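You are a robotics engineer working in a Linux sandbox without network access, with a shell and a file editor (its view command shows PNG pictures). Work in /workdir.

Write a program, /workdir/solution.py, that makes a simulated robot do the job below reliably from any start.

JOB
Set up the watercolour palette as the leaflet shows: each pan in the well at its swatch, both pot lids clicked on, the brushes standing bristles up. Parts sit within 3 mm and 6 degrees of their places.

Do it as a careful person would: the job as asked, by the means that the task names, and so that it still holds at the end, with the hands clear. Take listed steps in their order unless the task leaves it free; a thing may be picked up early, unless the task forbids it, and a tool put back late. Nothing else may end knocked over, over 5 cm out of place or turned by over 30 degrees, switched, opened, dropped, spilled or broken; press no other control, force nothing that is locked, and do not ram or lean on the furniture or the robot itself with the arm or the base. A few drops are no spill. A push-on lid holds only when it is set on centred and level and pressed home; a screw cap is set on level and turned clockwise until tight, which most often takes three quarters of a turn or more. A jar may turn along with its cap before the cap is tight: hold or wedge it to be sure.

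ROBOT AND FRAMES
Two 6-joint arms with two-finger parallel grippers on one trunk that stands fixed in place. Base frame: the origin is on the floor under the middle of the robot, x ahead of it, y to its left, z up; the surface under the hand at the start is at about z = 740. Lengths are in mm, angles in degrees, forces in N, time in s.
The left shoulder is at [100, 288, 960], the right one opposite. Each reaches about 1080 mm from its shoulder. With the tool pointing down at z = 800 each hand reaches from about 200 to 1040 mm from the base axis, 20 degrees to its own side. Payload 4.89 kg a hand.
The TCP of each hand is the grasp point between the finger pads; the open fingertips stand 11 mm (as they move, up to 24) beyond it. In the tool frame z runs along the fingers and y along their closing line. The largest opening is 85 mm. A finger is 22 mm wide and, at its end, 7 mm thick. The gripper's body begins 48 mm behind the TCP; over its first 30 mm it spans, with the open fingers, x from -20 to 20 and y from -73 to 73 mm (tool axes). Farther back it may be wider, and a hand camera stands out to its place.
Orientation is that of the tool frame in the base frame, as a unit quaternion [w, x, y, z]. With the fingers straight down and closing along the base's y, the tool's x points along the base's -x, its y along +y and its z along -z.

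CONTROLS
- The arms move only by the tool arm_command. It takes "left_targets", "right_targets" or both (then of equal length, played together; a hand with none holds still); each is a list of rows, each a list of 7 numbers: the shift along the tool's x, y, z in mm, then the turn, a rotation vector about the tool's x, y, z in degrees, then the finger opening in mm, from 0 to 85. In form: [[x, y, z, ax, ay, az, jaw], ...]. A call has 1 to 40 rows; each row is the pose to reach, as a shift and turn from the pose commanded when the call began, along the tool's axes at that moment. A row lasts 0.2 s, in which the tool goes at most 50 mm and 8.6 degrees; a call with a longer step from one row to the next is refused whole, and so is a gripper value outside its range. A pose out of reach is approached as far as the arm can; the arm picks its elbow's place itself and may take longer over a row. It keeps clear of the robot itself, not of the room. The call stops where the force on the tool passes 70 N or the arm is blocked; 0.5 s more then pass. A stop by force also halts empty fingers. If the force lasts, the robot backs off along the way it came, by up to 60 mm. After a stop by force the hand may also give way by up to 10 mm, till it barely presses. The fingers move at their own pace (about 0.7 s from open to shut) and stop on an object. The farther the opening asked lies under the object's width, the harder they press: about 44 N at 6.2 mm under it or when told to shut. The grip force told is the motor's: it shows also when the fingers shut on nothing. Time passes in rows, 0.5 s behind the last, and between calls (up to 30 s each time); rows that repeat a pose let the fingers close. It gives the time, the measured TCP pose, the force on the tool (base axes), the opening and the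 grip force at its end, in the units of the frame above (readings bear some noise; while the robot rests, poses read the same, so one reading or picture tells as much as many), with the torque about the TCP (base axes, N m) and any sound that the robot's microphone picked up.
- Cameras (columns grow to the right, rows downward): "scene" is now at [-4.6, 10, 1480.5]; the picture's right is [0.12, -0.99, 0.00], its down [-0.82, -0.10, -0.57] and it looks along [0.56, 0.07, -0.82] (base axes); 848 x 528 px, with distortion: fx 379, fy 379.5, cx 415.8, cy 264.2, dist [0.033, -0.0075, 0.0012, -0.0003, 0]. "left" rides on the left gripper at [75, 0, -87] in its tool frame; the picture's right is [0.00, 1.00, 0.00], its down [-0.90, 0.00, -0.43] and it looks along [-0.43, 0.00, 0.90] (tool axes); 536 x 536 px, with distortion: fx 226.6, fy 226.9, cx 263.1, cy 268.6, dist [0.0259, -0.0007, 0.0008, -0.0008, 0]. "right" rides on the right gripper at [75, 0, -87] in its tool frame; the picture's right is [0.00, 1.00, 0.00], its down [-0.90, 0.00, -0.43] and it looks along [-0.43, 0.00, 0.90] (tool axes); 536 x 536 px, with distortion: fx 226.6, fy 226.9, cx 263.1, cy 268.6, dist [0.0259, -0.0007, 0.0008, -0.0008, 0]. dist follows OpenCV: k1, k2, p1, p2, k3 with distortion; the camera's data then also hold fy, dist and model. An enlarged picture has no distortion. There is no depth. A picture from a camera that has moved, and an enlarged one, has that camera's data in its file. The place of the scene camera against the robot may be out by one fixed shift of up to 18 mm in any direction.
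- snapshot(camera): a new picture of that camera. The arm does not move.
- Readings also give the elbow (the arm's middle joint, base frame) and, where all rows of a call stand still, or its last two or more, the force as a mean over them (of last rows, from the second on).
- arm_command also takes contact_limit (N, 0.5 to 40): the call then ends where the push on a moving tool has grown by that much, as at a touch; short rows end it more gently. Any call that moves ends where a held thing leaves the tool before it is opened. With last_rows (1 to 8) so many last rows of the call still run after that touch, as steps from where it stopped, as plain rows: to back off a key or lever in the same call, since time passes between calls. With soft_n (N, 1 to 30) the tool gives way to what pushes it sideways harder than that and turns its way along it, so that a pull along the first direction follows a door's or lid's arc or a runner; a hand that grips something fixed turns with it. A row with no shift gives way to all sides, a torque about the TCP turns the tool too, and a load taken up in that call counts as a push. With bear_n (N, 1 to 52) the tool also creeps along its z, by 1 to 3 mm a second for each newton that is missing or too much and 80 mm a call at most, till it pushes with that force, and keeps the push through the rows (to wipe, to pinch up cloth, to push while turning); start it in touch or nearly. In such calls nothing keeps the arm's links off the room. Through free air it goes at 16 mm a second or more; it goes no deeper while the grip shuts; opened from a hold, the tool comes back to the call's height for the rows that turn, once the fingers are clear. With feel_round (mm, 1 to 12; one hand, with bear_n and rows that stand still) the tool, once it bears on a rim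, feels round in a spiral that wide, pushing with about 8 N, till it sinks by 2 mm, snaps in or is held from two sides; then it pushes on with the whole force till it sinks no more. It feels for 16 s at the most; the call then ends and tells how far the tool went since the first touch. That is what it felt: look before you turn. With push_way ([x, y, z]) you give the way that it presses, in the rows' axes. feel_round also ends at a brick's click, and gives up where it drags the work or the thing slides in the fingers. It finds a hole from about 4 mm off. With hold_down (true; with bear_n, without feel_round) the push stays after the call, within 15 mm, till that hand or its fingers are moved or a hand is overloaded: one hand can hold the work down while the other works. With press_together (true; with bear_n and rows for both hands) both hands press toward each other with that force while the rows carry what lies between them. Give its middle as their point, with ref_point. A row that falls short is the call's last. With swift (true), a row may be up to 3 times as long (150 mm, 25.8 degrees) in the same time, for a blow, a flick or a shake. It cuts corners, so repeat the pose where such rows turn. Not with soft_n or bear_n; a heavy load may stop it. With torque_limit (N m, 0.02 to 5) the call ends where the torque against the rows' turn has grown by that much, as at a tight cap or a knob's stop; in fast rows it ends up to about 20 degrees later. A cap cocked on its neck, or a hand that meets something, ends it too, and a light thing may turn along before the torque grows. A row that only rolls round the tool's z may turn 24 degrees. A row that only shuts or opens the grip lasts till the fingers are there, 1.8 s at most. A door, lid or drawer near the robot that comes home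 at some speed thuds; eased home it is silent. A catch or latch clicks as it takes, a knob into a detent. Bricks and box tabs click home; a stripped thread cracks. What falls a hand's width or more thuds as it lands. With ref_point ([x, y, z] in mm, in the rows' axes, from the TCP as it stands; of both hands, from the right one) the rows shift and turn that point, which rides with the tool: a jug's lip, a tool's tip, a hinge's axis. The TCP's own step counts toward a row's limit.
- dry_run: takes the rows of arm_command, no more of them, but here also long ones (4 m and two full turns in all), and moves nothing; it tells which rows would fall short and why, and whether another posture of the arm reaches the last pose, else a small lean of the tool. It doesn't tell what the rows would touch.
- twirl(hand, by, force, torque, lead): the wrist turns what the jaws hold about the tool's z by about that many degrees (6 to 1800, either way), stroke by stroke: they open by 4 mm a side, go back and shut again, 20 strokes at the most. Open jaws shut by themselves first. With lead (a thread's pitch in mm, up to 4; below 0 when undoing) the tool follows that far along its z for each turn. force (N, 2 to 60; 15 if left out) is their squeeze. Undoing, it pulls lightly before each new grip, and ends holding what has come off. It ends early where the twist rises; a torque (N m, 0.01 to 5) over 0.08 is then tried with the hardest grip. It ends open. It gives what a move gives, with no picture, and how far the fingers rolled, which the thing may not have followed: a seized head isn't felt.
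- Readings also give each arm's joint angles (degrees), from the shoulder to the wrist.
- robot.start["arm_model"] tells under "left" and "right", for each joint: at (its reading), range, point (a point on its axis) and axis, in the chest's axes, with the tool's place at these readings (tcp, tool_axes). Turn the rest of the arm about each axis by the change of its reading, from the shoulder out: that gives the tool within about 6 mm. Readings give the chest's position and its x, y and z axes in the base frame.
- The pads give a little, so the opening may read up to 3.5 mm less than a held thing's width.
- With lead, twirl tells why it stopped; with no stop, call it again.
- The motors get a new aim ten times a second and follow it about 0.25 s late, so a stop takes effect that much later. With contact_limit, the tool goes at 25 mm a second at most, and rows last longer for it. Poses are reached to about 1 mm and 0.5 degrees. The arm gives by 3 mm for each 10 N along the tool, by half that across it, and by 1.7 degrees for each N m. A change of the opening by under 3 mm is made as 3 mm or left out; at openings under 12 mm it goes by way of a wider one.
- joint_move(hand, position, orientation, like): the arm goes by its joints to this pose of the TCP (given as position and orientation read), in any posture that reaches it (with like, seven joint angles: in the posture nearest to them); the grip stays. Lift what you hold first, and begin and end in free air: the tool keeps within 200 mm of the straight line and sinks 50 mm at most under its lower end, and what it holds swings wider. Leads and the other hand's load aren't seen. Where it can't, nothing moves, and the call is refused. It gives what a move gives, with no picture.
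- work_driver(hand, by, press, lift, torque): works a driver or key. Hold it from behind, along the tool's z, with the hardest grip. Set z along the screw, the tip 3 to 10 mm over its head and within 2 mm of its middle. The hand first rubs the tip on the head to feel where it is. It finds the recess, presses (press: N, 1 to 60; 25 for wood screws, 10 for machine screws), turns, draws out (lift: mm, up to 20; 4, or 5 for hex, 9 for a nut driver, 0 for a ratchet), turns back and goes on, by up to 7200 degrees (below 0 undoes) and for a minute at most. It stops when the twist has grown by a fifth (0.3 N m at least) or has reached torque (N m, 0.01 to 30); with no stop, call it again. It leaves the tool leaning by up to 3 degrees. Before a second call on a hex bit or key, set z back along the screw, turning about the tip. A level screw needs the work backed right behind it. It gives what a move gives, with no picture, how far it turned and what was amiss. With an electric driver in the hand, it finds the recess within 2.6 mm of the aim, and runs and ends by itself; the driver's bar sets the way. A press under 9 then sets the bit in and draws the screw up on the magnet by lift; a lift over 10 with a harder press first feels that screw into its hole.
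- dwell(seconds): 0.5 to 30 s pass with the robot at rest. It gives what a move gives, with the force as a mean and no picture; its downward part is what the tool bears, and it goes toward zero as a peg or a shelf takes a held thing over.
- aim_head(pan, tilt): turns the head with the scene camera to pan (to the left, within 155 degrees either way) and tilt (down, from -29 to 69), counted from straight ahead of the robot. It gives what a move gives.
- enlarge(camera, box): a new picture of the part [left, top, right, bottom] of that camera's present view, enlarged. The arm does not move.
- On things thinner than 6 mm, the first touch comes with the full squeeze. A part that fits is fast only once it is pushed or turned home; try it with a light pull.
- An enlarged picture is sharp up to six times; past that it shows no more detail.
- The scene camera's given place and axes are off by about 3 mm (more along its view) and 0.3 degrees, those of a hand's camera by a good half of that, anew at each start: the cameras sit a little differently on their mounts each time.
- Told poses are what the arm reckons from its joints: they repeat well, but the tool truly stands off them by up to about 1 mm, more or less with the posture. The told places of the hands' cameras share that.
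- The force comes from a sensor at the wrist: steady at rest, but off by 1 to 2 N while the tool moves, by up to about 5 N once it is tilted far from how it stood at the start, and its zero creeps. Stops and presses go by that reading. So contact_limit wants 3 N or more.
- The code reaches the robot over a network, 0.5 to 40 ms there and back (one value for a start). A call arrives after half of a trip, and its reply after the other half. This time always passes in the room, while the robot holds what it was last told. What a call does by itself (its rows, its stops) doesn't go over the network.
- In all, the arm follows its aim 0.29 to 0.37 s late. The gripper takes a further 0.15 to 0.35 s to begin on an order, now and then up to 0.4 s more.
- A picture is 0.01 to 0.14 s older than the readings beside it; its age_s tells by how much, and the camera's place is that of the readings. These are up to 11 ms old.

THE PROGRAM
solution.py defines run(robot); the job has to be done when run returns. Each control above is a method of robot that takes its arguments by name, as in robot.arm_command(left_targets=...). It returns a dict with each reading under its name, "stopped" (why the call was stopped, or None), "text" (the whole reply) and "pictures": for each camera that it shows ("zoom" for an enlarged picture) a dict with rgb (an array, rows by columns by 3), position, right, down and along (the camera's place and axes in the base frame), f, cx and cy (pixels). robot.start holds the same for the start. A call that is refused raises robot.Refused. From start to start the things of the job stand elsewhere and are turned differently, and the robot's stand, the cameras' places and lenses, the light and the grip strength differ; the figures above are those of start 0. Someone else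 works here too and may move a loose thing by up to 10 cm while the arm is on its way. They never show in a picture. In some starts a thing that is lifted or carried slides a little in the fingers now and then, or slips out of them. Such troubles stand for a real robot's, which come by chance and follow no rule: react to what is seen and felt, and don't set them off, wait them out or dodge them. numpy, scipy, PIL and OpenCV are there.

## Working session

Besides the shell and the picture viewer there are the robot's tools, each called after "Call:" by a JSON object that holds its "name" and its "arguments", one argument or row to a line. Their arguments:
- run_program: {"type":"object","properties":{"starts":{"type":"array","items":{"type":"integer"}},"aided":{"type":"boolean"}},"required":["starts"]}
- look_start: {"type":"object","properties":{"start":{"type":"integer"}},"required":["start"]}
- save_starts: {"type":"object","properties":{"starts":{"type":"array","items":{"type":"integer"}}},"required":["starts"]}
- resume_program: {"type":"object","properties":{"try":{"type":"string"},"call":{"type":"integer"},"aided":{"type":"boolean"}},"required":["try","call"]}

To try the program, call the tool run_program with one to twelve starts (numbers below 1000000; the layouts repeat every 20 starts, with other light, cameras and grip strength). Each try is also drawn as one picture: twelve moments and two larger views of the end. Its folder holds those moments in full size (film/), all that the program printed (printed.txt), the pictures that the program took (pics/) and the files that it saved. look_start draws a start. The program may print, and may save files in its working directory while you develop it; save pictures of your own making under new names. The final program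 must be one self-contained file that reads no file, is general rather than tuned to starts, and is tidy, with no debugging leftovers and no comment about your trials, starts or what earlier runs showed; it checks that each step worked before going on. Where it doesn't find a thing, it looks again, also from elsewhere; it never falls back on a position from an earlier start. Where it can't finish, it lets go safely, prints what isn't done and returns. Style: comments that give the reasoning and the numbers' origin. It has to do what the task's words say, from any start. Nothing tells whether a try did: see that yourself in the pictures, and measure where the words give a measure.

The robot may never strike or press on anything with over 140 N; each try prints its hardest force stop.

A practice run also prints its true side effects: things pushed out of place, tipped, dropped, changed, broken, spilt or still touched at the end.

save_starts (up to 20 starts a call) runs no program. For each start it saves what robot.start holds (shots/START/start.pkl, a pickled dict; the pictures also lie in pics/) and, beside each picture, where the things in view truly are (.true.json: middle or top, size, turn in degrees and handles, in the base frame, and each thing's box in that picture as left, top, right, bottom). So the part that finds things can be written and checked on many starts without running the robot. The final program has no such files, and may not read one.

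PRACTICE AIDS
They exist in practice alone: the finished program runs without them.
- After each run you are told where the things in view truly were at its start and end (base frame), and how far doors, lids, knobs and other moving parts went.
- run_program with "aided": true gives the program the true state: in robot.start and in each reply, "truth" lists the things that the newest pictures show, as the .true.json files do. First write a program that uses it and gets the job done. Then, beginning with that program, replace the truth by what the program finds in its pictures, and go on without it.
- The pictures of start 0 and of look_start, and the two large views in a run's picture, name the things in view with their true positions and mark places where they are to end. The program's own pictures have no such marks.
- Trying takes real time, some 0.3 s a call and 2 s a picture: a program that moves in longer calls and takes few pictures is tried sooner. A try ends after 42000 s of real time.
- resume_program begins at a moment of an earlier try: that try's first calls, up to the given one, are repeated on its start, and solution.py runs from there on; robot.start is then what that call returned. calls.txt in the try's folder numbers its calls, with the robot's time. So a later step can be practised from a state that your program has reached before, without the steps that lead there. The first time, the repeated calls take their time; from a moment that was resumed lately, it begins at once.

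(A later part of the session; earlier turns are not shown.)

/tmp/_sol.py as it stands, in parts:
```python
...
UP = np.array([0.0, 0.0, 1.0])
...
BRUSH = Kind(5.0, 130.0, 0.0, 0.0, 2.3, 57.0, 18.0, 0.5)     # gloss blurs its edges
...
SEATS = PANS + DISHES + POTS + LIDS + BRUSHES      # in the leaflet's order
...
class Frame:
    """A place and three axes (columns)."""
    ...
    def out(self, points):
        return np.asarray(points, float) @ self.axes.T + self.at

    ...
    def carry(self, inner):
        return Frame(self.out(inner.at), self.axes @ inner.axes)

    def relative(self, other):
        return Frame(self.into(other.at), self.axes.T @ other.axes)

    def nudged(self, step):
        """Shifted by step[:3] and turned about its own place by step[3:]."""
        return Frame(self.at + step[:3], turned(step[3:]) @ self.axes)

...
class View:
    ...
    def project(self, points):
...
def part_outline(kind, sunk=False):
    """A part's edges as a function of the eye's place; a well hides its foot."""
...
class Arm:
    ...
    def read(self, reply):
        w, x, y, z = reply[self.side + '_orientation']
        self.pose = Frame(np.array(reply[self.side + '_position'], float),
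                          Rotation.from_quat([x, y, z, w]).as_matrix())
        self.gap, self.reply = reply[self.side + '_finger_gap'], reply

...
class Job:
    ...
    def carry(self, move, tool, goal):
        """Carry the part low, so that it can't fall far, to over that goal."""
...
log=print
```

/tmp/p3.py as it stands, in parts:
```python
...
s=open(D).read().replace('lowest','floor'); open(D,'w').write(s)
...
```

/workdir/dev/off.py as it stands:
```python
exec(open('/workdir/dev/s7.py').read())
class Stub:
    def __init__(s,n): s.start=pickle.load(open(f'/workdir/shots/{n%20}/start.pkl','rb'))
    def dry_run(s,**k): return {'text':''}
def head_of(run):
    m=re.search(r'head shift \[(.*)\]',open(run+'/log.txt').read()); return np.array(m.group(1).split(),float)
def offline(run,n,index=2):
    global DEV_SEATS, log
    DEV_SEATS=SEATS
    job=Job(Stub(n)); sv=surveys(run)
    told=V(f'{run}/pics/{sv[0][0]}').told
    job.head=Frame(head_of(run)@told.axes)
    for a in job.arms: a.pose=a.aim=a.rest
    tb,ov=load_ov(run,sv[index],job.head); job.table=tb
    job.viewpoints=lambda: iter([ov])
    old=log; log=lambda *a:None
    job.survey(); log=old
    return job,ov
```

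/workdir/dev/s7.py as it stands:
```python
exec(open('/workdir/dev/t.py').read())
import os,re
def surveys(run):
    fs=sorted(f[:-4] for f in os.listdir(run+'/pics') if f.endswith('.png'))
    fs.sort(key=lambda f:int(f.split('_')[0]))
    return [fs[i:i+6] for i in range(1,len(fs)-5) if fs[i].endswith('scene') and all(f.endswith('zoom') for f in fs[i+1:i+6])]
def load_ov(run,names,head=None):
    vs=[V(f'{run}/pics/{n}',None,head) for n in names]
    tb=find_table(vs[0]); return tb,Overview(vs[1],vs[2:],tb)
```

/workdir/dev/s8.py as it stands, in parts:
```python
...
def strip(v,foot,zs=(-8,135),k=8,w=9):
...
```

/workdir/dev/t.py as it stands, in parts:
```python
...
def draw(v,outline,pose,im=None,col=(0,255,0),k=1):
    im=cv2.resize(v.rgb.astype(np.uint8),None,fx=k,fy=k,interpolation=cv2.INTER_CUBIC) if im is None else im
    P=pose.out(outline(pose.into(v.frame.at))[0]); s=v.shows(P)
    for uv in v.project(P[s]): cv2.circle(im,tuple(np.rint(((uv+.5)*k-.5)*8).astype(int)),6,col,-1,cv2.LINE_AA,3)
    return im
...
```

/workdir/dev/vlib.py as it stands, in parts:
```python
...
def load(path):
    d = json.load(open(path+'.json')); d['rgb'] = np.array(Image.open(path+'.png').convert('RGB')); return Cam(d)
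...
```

View /workdir/v/a.png

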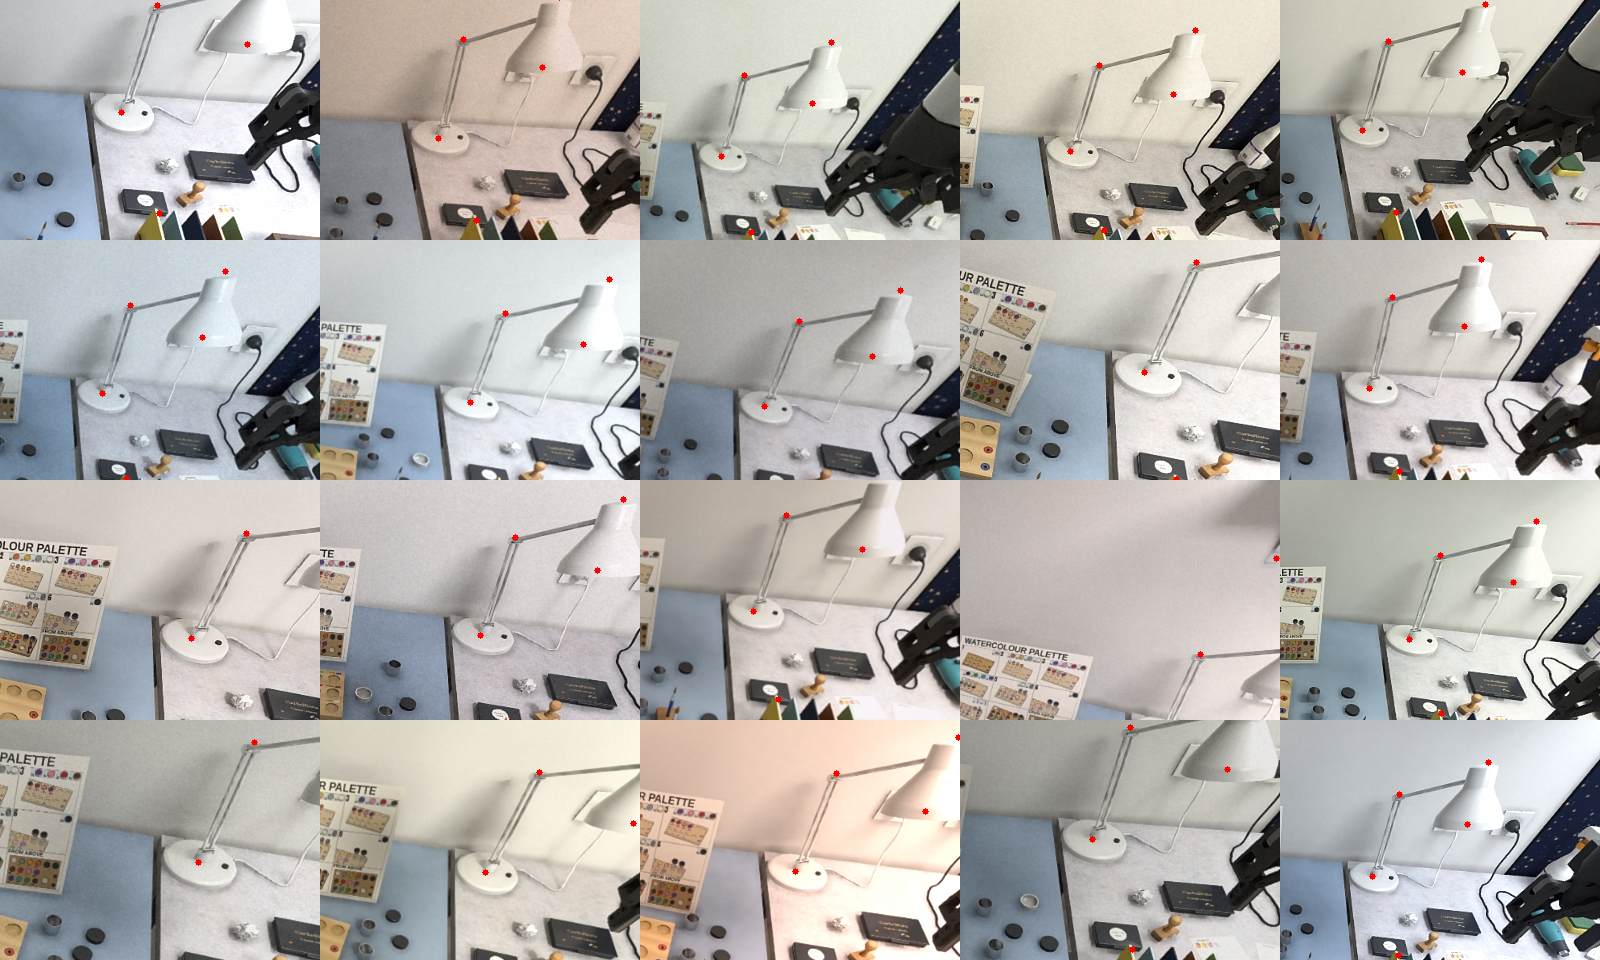

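```bash
cd /workdir && cat > dev/o13.py <<'EOF'
exec(open('/workdir/dev/off.py').read())
def nums(s): return np.array(re.findall(r'-?\d+\.?\d*(?:e-?\d+)?',s),float)
def held_events(run):
    fs=sorted((f[:-5] for f in os.listdir(run+'/pics') if f.endswith('zoom.json')),key=lambda f:int(f.split('_')[0]))
    J_={f:json.load(open(f'{run}/pics/{f}.json'))['position'] for f in fs}
    fs=[f for i,f in enumerate(fs) if J_[f][2]<1130]
    mounts={}; k=0; out=[]; prev=''
    L=open(run+'/log.txt').read().split('\n')
    for i,l in enumerate(L):
        if l.startswith('== '): seat=[s for s in SEATS if l[3:].startswith(s.name)][0]
        elif l.startswith('plan '): side=l.split()[1]; lean=float(l.split()[3])
        elif l.startswith('calibrated'): mounts[l.split()[1]]=Frame(np.zeros(3)).nudged(nums(l)[:6])
        elif l.startswith('  located'): k+=1
        elif l.startswith('  held'):
            n=nums(l); out.append((seat,lean,n[:3],n[3:6],n[6],n[7],fs[k],mounts[side],prev)); k+=1
        elif l.startswith('  palette') and not prev.startswith('  held'): k+=1
        prev=l
    if k!=len(fs): print('mismatch',run,k,len(fs))
    return out
if __name__=='__main__':
    run='/workdir/runs/030_start3'; ims=[]
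    for seat,lean,at,moved,tilt,sup,f,mount,prev in held_events(run):
        if seat.kind is not BRUSH: continue
        v=V(f'{run}/pics/{f}',9.8,mount); v.tool=v.told.carry(NOM.relative(Frame(np.zeros(3))))
        foot=v.tool.out(at)-moved; print(f,seat.name,lean,at,tilt,sup,v.size)
        im=draw(v,part_outline(BRUSH),Frame(foot))
        c=v.project(foot+25*UP).astype(int); ims.append(cv2.getRectSubPix(im,(200,560),tuple(map(float,c))))
    Image.fromarray(np.hstack(ims)).save('/workdir/v/a.png')
EOF
python dev/o13.py
```

```text
819_zoom red brush -45.0 [40.84 -0.22 73.33] 0.06 0.64 [536 536]
836_zoom red brush -25.0 [31.7   0.09 77.34] 0.59 0.86 [536 536]
853_zoom red brush -25.0 [29.98  0.14 76.5 ] 0.3 0.9 [536 536]
906_zoom blue brush -45.0 [39.9   0.96 85.09] 8.0 0.65 [536 536]
912_zoom blue brush -45.0 [42.54  1.14 73.16] 0.24 0.67 [536 536]
919_zoom blue brush -45.0 [46.68  1.29 57.16] 15.87 0.76 [536 536]
923_zoom blue brush -45.0 [44.98  1.2  68.83] 0.46 0.73 [536 536]
965_zoom blue brush -45.0 [41.34  0.75 74.02] 0.64 0.33 [536 536]
999_zoom blue brush -45.0 [42.87  0.29 75.14] 0.26 0.82 [536 536]
```

View /workdir/v/a.png

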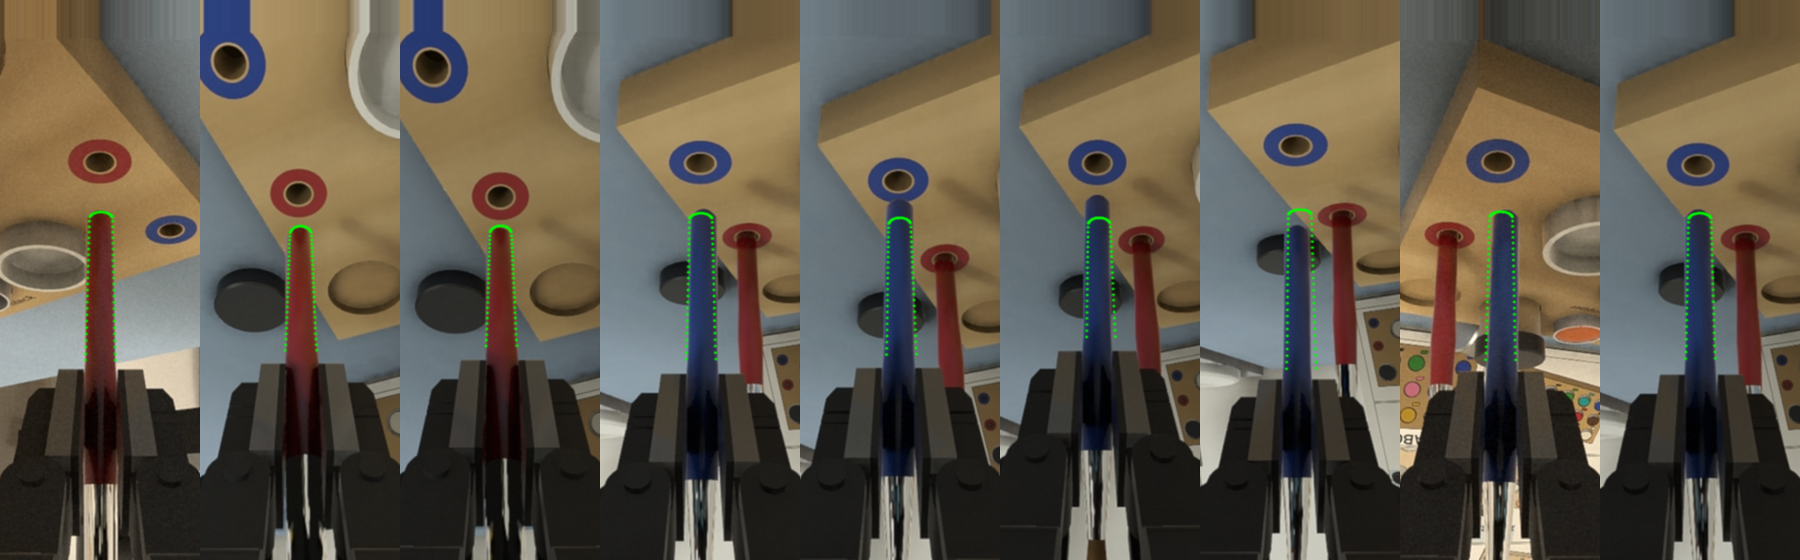

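```bash
cd /workdir && python - <<'EOF'
import glob,re,os,numpy as np
np.set_printoptions(precision=1,suppress=True)
def nums(s): return np.array(re.findall(r'-?\d+\.?\d*(?:e-?\d+)?',s),float)
tot=0;br=[]
for r in sorted(glob.glob('/workdir/runs/0[123]*_start*')):
    if not os.path.exists(r+'/log.txt') or r<'/workdir/runs/014': continue
    L=open(r+'/log.txt').read().split('\n'); first=False; seat=''
    for i,l in enumerate(L):
        if l.startswith('== '): seat=' '.join(l.split()[1:3])
        if l.startswith('  gripped'): first=True
        if l.startswith('  held') and first and 'moved' in l:
            first=False; n=nums(l); tot+=1
            if 'brush' in seat: br.append((seat[0],n[-2],n[5]))
            if np.linalg.norm(n[3:6])>2 or n[6]>2.5: print(r[14:],seat,n[3:6],n[6:8],[x.strip()[:40] for x in L[i+1:i+4] if 'lowered' in x or 'TROUB' in x][:1])
print(tot,len(br)); 
for c in 'rb': print(c,np.sort([b[1] for b in br if b[0]==c])*100)
EOF
```

```text
014_start0 pink pan [-1.8  0.1 -0.6] [3.  0.6] ['lowered [-0.14 -0.28  6.56] True [-1.0, ']
014_start2 purple pan [-0.8  1.8 -0.8] [0.7 0.6] ['lowered [-0.48  0.1   7.72] True [-0.1, ']
014_start2 dish 376.1 [ 0.1  0.3 -3. ] [0.7 0.9] ['lowered [ 0.2   0.19 -0.01] True [0.4, -']
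014_start4 black pan [-1.  -1.9 -0.2] [1.  0.7] ['lowered [ 0.3  -0.02  0.32] True [0.0, 0']
015_start6 black pan [-0.2  0.4 -2.4] [0.4 0.9] ['lowered [ 0.09 -0.34  0.41] True [1.7, -']
015_start6 dish 341.7 [-0.6 -0.1 -4. ] [0.1 0.9] ['lowered [ 0.    0.15 -0.32] True [-0.1, ']
015_start6 inner pot [ 0.1  0.3 -2.3] [0.3 0.7] ['lowered [0.59 0.34 3.2 ] True [-0.5, -0.']
020_start4 again blue [ 0.3 -0.6  3.1] [0.4 0.8] ['lowered [-0.15  0.07 21.09] [ 0.02 -0.3 ']
020_start4 again red [-0.  -0.1 -2.2] [0.1 0.9] ['lowered [-0.4   0.52 -2.25] [-0.12  0.31']
020_start9 again red [3.8 7.5 4.4] [7.8 0.9] ['lowered [-0.08 -0.11 21.52] [-0.28 -0.47']
020_start9 again blue [-2.8  1.4  3.4] [3.  0.8] ['lowered [ 0.13 -0.73 19.68] [ 0.03 -0.53']
023_start11 red pan [-0.3 -0.2 -2.7] [3.5 0.9] ['lowered [-0.27 -0.17  1.13] [-0.04  0.11']
023_start11 outer pot [-0.6 -0.3 -3.5] [1.9 0.9] ['lowered [-0.01 -0.14 -0.15] [-0.01 -0.14']
023_start16 red pan [ 0.5 -0.6 -3.2] [0.2 0.8] ['lowered [-0.09  0.03  0.91] [-0.26  0.14']
023_start18 red pan [ 0.1  1.1 -3.2] [0.9 0.9] ['lowered [ 0.05 -0.35  1.02] [-0.01 -0.42']
029_start16 pink pan [ 0.1  0.3 -2.6] [0.4 0.8] ['lowered [0.17 0.31 1.12] [-0.12  0.28  0']
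029_start2 silver pan [ 0.3  0.6 -3.6] [0.6 0.9] ['lowered [0.14 0.04 0.92] [-0.01 -0.2   0']
030_start10 bronze pan [-0.5  0.2 -1.9] [0.4 0.8] ['lowered [0.18 0.56 0.95] [0.08 0.26 0.25']
030_start3 blue brush [ 8.5 -2.7 -7.4] [8.  0.7] ['lowered [ 0.66 -0.35  9.86] [0.54 1.16 9']
681 84
r [44. 54. 55. 56. 59. 61. 62. 62. 64. 64. 68. 69. 69. 70. 71. 72. 73. 76.
 76. 80. 80. 80. 81. 82. 85. 86. 86. 86. 86. 87. 87. 88. 89. 89. 89. 90.
 90. 90. 90. 90. 92. 93. 93. 93. 96.]
b [33. 52. 59. 62. 63. 63. 63. 64. 65. 66. 66. 67. 68. 69. 69. 69. 70. 71.
 71. 72. 72. 72. 75. 76. 76. 82. 87. 87. 89. 90. 90. 94. 94. 96. 96. 97.
 97. 99. 99.]
```

```bash
cd /workdir && wc -l src/*.py && cat dev/build.sh && cat src/a_head.py && cat src/d_arm.py
```

```text
   80 src/a_head.py
  442 src/b_view.py
  380 src/c_find.py
  254 src/d_arm.py
  666 src/e_job.py
 1822 total
#!/bin/bash
# dev build: keeps the #DEV lines and adds the log function; "final" strips them
cd /workdir
if [ "$1" = final ]; then cat src/*.py | grep -v '#DEV' > solution.py
else cat src/*.py dev/devhead.py $1 > solution.py; fi
python -m py_compile solution.py
"""Set up the watercolour palette as its leaflet shows.

The scene camera finds the things; the hand cameras measure them.  A part is
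placed by measuring it in the fingers and the palette in the same camera, so
that the camera's own errors cancel, and is then lowered until it is felt.
Lengths are in mm, angles in degrees and forces in N, in the base frame.
"""
from contextlib import suppress
from dataclasses import dataclass, field
from itertools import product

import cv2
import numpy as np
from scipy.ndimage import gaussian_filter1d, maximum_filter
from scipy.optimize import least_squares, linear_sum_assignment
from scipy.spatial.transform import Rotation

TABLE = 740.0
REACH = 1040.0      # how far ahead the hands get
UP = np.array([0.0, 0.0, 1.0])


# ---------------------------------------------------------------- the parts
# All sizes were measured in enlarged pictures, scaled by the palette's length.

@dataclass(frozen=True)
class Kind:
    """A round part; its frame lies in the middle of its foot, z up."""
    radius: float
    height: float
    inner: float        # radius of the second edge on its top
    chamfer: float      # how far the outer edge lies under the top
    bevel: float        # how far the wall ends over the foot
    grip: float         # height of the fingertips over its foot when held
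    depth: float        # how far it sinks into its well, or over its pot
    plain: float = 0.8  # the share of its outline that shows when a fit is beyond doubt


PAN = Kind(16.5, 12.0, 15.2, 0.0, 1.5, 5.5, 4.5)
DISH = Kind(22.0, 16.0, 19.5, 0.0, 1.5, 7.0, 4.5)
POT = Kind(18.0, 34.0, 16.4, 0.0, 1.5, 14.0, 4.5)
LID = Kind(20.5, 11.1, 19.5, 1.1, 0.0, 2.5, 9.0)
BRUSH = Kind(5.0, 130.0, 0.0, 0.0, 2.3, 57.0, 18.0, 0.5)     # gloss blurs its edges
BRUSH_LEAN = 5.0    # as far as its hole lets a brush lean; tipped that far, it stays so
HANDLE = [(3.8, 2.3), (4.3, 48.0), (5.0, 66.0), (4.4, 86.0)]    # radius and height, up to the ferrule
# How high both ends of a fallen brush's handle may lie: on the table, the wood, pans or pots.
BRUSH_RESTS = [(0, 0), (22, 22), (30, 30), (0, 14), (0, 28), (28, 8), (40, 20), (24, 38), (42, 28), (30, 52)]


@dataclass(frozen=True)
class Seat:
    """Where a part's foot belongs, in the palette's frame."""
    name: str
    kind: Kind
    place: tuple


# The palette's frame lies in the middle of its top, x along its length.
PALETTE = np.array([300.0, 172.0, 22.0])
PAINTS = 'white silver gold copper bronze red pink purple blue teal green black'.split()
PANS = [Seat(paint + ' pan', PAN, (-122.0 + 48 * (i % 4), 58.0 - 54 * (i // 4), -4.5))
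        for i, paint in enumerate(PAINTS)]
DISHES = [Seat('dish', DISH, (78.0, -40.0, -4.5))]
POTS = [Seat('inner pot', POT, (73.0, 54.0, -4.5)), Seat('outer pot', POT, (124.0, 54.0, -4.5))]
LIDS = [Seat('inner lid', LID, (73.0, 54.0, 20.5)), Seat('outer lid', LID, (124.0, 54.0, 20.5))]
BRUSHES = [Seat('red brush', BRUSH, (132.0, -8.0, -18.0)),
           Seat('blue brush', BRUSH, (132.0, -60.0, -18.0))]
SEATS = PANS + DISHES + POTS + LIDS + BRUSHES      # in the leaflet's order
POT_OF, LID_OF = dict(zip(LIDS, POTS)), dict(zip(POTS, LIDS))
SWATCH = np.array([-12.0, -24.0])   # from a pan's well to its swatch
PLAY = 0.5          # a well's radius exceeds its part's by this
BLOCK = np.array([110.0, 50.0, 27.0])
BLOCK_FEET = [(-28.0, 0.0, -20.0), (28.0, 0.0, -20.0)]      # where the brushes stand in it
LEAFLET = np.array([420.0, 150.0, 260.0])   # width, set-back and height of its top edge

# Tones (see `tone`) less the table's, so that the light and the camera's cast drop out.
WHITE = np.array([0.28, 0.25, 0.01])
BLACK = np.array([-0.85, 0.19, 0.0])
STEEL = np.array([-0.48, 0.17, 0.0])
BRIGHTER = np.array([1.0, 0.0, 0.0])


# ----------------------------------------------------------------- the arms

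class Trouble(Exception):
    """A step did not work; the hand lets go safely and the table is looked at anew."""


def stance(at, yaw, lean=0.0):
    """The tool pointing down, leaning about the line along which its fingers close."""
    return Frame(np.array(at, float), turned([0, 0, yaw]) @ turned([0, lean + 180, 0]))


def raised(pose, by):
    return Frame(pose.at + by * UP, pose.axes)


def turn_between(a, b):
    """The rotation vector, in degrees and base axes, from one frame to another."""
    return Rotation.from_matrix(b.axes @ a.axes.T).as_rotvec(degrees=True)


@dataclass
class Room:
    """What the arm has to miss: balls (x, y, z, radius), the wall, the table and the palette."""
    balls: np.ndarray
    table: Table
    palette: Frame

    def above(self, points):
        """How far these points are from the table and the palette."""
        wood = box_distance(self.palette.into(points), -PALETTE * (0.5, 0.5, 1), PALETTE * (0.5, 0.5, 0))
        return np.minimum(wood, points[..., 2] - TABLE)


class Arm:
    # Read from the arm model: the two long links, how far the wrist's middle lies behind the
    # TCP and beside the arm's plane, and the length of the wrist's short link.
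    UPPER, FORE, HAND, ASIDE, WRIST = 425.0, 392.0, 242.0, 134.0, 100.0
    GIVE = 0.53     # how far the aim lies under a tool that presses, for each newton (measured)

    def __init__(self, robot, side):
        self.robot, self.side, self.sign = robot, side, 1 if side == 'left' else -1
        self.base = np.add(robot.start['chest position'], robot.start['arm_model'][side]['point'][0])
        self.read(robot.start)
        self.aim, self.jaw = self.pose, min(self.gap, 85.0)
        self.lens = self.pose.relative(View(robot.start['pictures'][side]).told)
        self.mount = None
        self.heard = ''
        # High, and near the chest, the hand hides none of the table from the head.
        self.rest = stance((370, 370 * self.sign, 1150), 0)

    def read(self, reply):
        w, x, y, z = reply[self.side + '_orientation']
        self.pose = Frame(np.array(reply[self.side + '_position'], float),
                          Rotation.from_quat([x, y, z, w]).as_matrix())
        self.gap, self.reply = reply[self.side + '_finger_gap'], reply

    def heading(self, wrist):
        """The direction of the arm's plane, in radians, for that place of the wrist."""
        out = wrist - self.base
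        aside = np.minimum(self.ASIDE / apart(wrist, self.base), 1)
        return np.arctan2(out[..., 1], out[..., 0]) + self.sign * np.arcsin(aside)

    def yaw(self, pose):
        """The tool's yaw, counted the way round that the last joint can reach it, and its twist."""
        ahead = np.degrees(self.heading(pose.at - self.HAND * pose.axes[:, 2]))
        twist = (np.degrees(np.arctan2(-pose.axes[0, 1], pose.axes[1, 1])) - ahead + 180) % 360 - 180
        return ahead + twist, twist

    def links(self, at, axes):
        """Balls that cover the arm for each pose, and how much reach is to spare."""
        along = axes[:, :, 2]
        wrist = at - self.HAND * along
        heading = self.heading(wrist)
        ahead = lifted(np.stack([np.cos(heading), np.sin(heading)], -1))
        outward = self.sign * np.cross(UP, ahead)
        knee = wrist + self.WRIST * unit(np.cross(self.sign * outward, along))
        end = knee + self.ASIDE * outward       # the forearm's end, in the arm's plane
        span = np.linalg.norm(end - self.base, axis=-1, keepdims=True)
        way = (end - self.base) / span
        part = (span ** 2 + self.UPPER ** 2 - self.FORE ** 2) / (2 * span)
        rise = np.sqrt(np.maximum(self.UPPER ** 2 - part ** 2, 0))
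        elbow = self.base + part * way + rise * np.cross(way, self.sign * outward)
        spans = [(at - 110 * along, wrist - 20 * along, 5, 48), (wrist, knee, 4, 48), (knee, knee, 1, 70),
                 (knee, end + 20 * outward, 6, 52), (end, elbow, 12, 50), (elbow, elbow, 1, 65)]
        balls = [np.c_[a + share * (b - a), np.full(len(at), radius)]
                 for a, b, count, radius in spans for share in np.linspace(0, 1, count)]
        # With the wrist within 280 mm of the first joint's axis, the arm meets the robot's body.
        spare = np.minimum(self.UPPER + self.FORE - 6 - span[:, 0], apart(wrist, self.base) - 280)
        return np.stack(balls, 1), spare

    def clearance(self, poses, gap, room, load=()):
        """For each pose, the least room round the arm, the hand and its load (boxes)."""
        at, axes = np.array([p.at for p in poses]), np.array([p.axes for p in poses])
        boxes = hand_boxes(gap) + BODY_BOXES + list(load)
        corners = np.concatenate([box_corners(*box) for box in boxes]) @ axes.swapaxes(1, 2)
        corners += at[:, None]
        links, least = self.links(at, axes)
        # The wall stands just beyond the table's left edge.
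        wall = room.table.high[1]
        least = np.minimum(least, wall - corners[..., 1].max(1))
        least = np.minimum(least, wall - (links[..., 1] + links[..., 3]).max(1))
        bulk = corners[:, 8 * len(hand_boxes(gap)):8 * (len(boxes) - len(load))]
        under = (links[..., 2] - links[..., 3]).min(1)
        least = np.min([least, room.above(bulk).min(1) - 8, under - TABLE - PALETTE[2]], 0)
        for i, pose in enumerate(poses):
            # What lies wholly under the fingertips can't be met.
            balls = room.balls[room.balls[:, 2] + room.balls[:, 3] > corners[i, :, 2].min() - 6]
            near = balls[np.linalg.norm(balls[:, :3] - pose.at, axis=1) < 220]
            if len(near):
                local = pose.into(near[:, :3])
                low, high = np.array(boxes).transpose(1, 0, 2)[:, :, None]
                least[i] = min(least[i], (box_distance(local, low, high) - near[:, 3]).min())
            tall = balls[balls[:, 2] > under[i] - 40]
            if len(tall):
                between = np.linalg.norm(links[i, :, None, :3] - tall[:, :3], axis=-1)
                least[i] = min(least[i], (between - links[i, :, None, 3] - tall[:, 3]).min())
        return least

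    def between(self, a, b, step, turn=8.0):
        """Poses from a to b in even steps; the wrist turns the way round that it can."""
        yaws = self.yaw(a)[0], self.yaw(b)[0]
        bare = [Frame(p.at, turned([0, 0, -yaw]) @ p.axes) for p, yaw in zip((a, b), yaws)]
        lean = turn_between(*bare)
        angle = np.hypot(yaws[1] - yaws[0], 1.2 * np.linalg.norm(lean))
        count = int(max(np.linalg.norm(b.at - a.at) / step, angle / turn)) + 1
        return [Frame(a.at + share * (b.at - a.at),
                      turned([0, 0, yaws[0] + share * (yaws[1] - yaws[0])])
                      @ turned(share * lean) @ bare[0].axes)
                for share in np.arange(1, count + 1) / count]

    def routes(self, start, goal, floor):
        """Ways to the goal as lists of corners, the low and straight ones first."""
        def level(pose, z):
            return raised(pose, max(z - pose.at[2], 0))
        middle = (start.at + goal.at) / 2
        halfway = self.between(start, goal, apart(start.at, goal.at) / 1.5 + 1, np.inf)[0]
        aside = unit(np.cross(UP, goal.at - start.at))
        options = sorted(product((0, 20, 45, 80, 120, 170, 240), (0, 70, -70, 140, -140)),
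                         key=lambda option: option[0] + 0.3 * abs(option[1]))
        # At the end of its reach the arm can't rise as high as is wanted.
        for climb, bend in options + [(-30, 0), (-60, 0)]:
            z = floor + climb
            first, last = level(start, z), level(goal, z)
            if bend:
                yield [first, Frame(lifted(middle + bend * aside, z), halfway.axes), last, goal]
            else:
                yield [first, last, goal]

    def travel(self, goal, room, floor, load=(), step=45.0):
        """Go there by the first way that has room, with the TCP at least `floor` high."""
        best, most = None, 0.0
        ends = self.clearance([self.aim, goal], self.jaw, room, load).min()
        for corners in self.routes(self.aim, goal, floor):
            poses = [pose for a, b in zip(corners[:-2], corners[1:-1])
                     for pose in self.between(a, b, 15.0, 10.0)]
            least = self.clearance(corners[:1] + poses, self.jaw, room, load).min()
            if least > most:
                best, most = corners, least
            if least > min(8.0, ends - 1):
                best = corners
                break
        if best is None:
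            raise Trouble('no free way for the %s arm' % self.side)
        log('  route', len(best), 'z', round(best[0].at[2]), round(best[-2].at[2]), 'least', round(least, 1), 'ends', round(ends, 1))  #DEV
        poses = []
        for a, b in zip([self.aim] + best, best):
            if np.linalg.norm(b.at - a.at) > 1 or np.linalg.norm(turn_between(a, b)) > 0.5:
                # The arm lags its aim by up to two rows: waiting keeps it from cutting the corner.
                poses += poses[-1:] * 2 + self.between(a, b, step)
        self.follow(poses + [goal])

    def targets(self, poses):
        """The poses as rows; a turn that passes 180 degrees has to be told as going on."""
        rows, turn = [], np.zeros(3)
        for pose in poses:
            short = turn_between(self.aim, pose) @ self.aim.axes
            turn = min(short, short - 360 * unit(short), key=lambda way: np.linalg.norm(way - turn))
            rows.append(np.r_[self.aim.into(pose.at), turn, self.jaw].tolist())
        return {self.side + '_targets': rows}

    def reaches(self, corners):
        """Whether the robot itself finds all these poses in reach, one after the other."""
        poses = [pose for a, b in zip([self.aim] + corners, corners)
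                 for pose in self.between(a, b, 400.0, 60.0)]
        text = self.robot.dry_run(**self.targets(poses))['text']
        if 'fall short' in text: log('  DRY', self.side, [(p.at.round().tolist(), round(self.yaw(p)[0]), round(180 - p.tilt)) for p in corners[1::3]], len(poses), text)  #DEV
        return 'fall short' not in text

    def command(self, poses, **options):
        """One call of the arm; gives whether it ended at a touch."""
        self.read(self.robot.arm_command(**self.targets(poses), **options))
        stopped = self.reply['stopped']
        if self.reply.get('heard') or (stopped and 'contact_limit' not in options): log('  REPLY', self.reply['clock'], self.reply.get('heard'), stopped, self.pose.at, self.gap)  #DEV
        self.heard += str(self.reply.get('heard') or '')
        # The joints stick and slip, so the tool lands up to 0.5 mm off its aim, anew each time.
        # Taking over just a quarter of that miss stops any drift without chasing the scatter.
        miss = np.r_[self.pose.at - poses[-1].at, turn_between(poses[-1], self.pose)]
        self.aim = self.pose if stopped else poses[-1].nudged(np.clip(miss, -2, 2) / 4)
        if stopped and 'changed by as much as was asked' not in stopped:
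            raise Trouble('the %s arm was stopped: %s' % (self.side, stopped))
        return bool(stopped)

    def follow(self, poses):
        """Go through these poses in free air."""
        goal = poses[-1]
        while poses:
            # A call takes 40 rows, and their turns are told from where it begins.
            turns = np.cumsum([np.linalg.norm(turn_between(a, b))
                               for a, b in zip([self.aim] + poses, poses)])
            count = min(40, int((turns < 120).sum()))
            self.command(poses[:count])
            poses = poses[count:]
        if np.linalg.norm(self.pose.at - goal.at) > 2:
            # Rows count from the aim, which is known only roughly: feel along the rest of the way.
            log('  SHORT', self.pose.at - goal.at, self.reply[self.side + '_contact_force'])  #DEV
            self.aim = Frame(self.pose.at, self.aim.axes)
            touched = self.command(self.between(self.aim, goal, 5.0)[:40], contact_limit=5)
            if touched or np.linalg.norm(self.pose.at - goal.at) > 3:
                raise Trouble('the %s arm fell short' % self.side)

    def go(self, goal, step=25.0):
        self.follow(self.between(self.aim, goal, step) + [goal])

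    def lower(self, by):
        """Creep down by that much, or till something is touched; gives whether it was."""
        start = self.aim
        touched = self.command(self.between(start, raised(start, -by), max(2.5, by / 39)), contact_limit=4)
        if touched:     # the aim stays on its line, as far along as the tool got
            self.aim = raised(start, self.pose.at[2] - start.at[2])
        return touched

    def push(self, force, rows):
        """Press straight down with that force; gives the pose at which the push would cease."""
        start = self.aim
        self.command([start] * rows, bear_n=force, push_way=(-UP @ start.axes).tolist())
        level = raised(start, self.pose.at[2] - start.at[2])
        self.aim = raised(level, -self.GIVE * force)
        return level

    def set_jaw(self, jaw):
        self.jaw, aim = float(np.clip(jaw, 0, 85)), self.aim
        self.command([aim] * 3)
        self.aim = aim      # a load on the fingers bends the arm, but leaves its aim

    def look(self, centre, reach):
        """An enlarged picture of what lies within `reach` of that place."""
        whole = View(self.robot.start['pictures'][self.side])
        whole.frame = self.pose.carry(self.lens)
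        size = min(2 * reach * whole.scale(centre), whole.size[0])
        corner = np.clip(whole.project(centre) - size / 2, 0, whole.size - size)
        picture = self.robot.enlarge(camera=self.side, box=np.r_[corner, corner + size].astype(int).tolist())
        return View(picture['pictures']['zoom'], self.mount, self)
```

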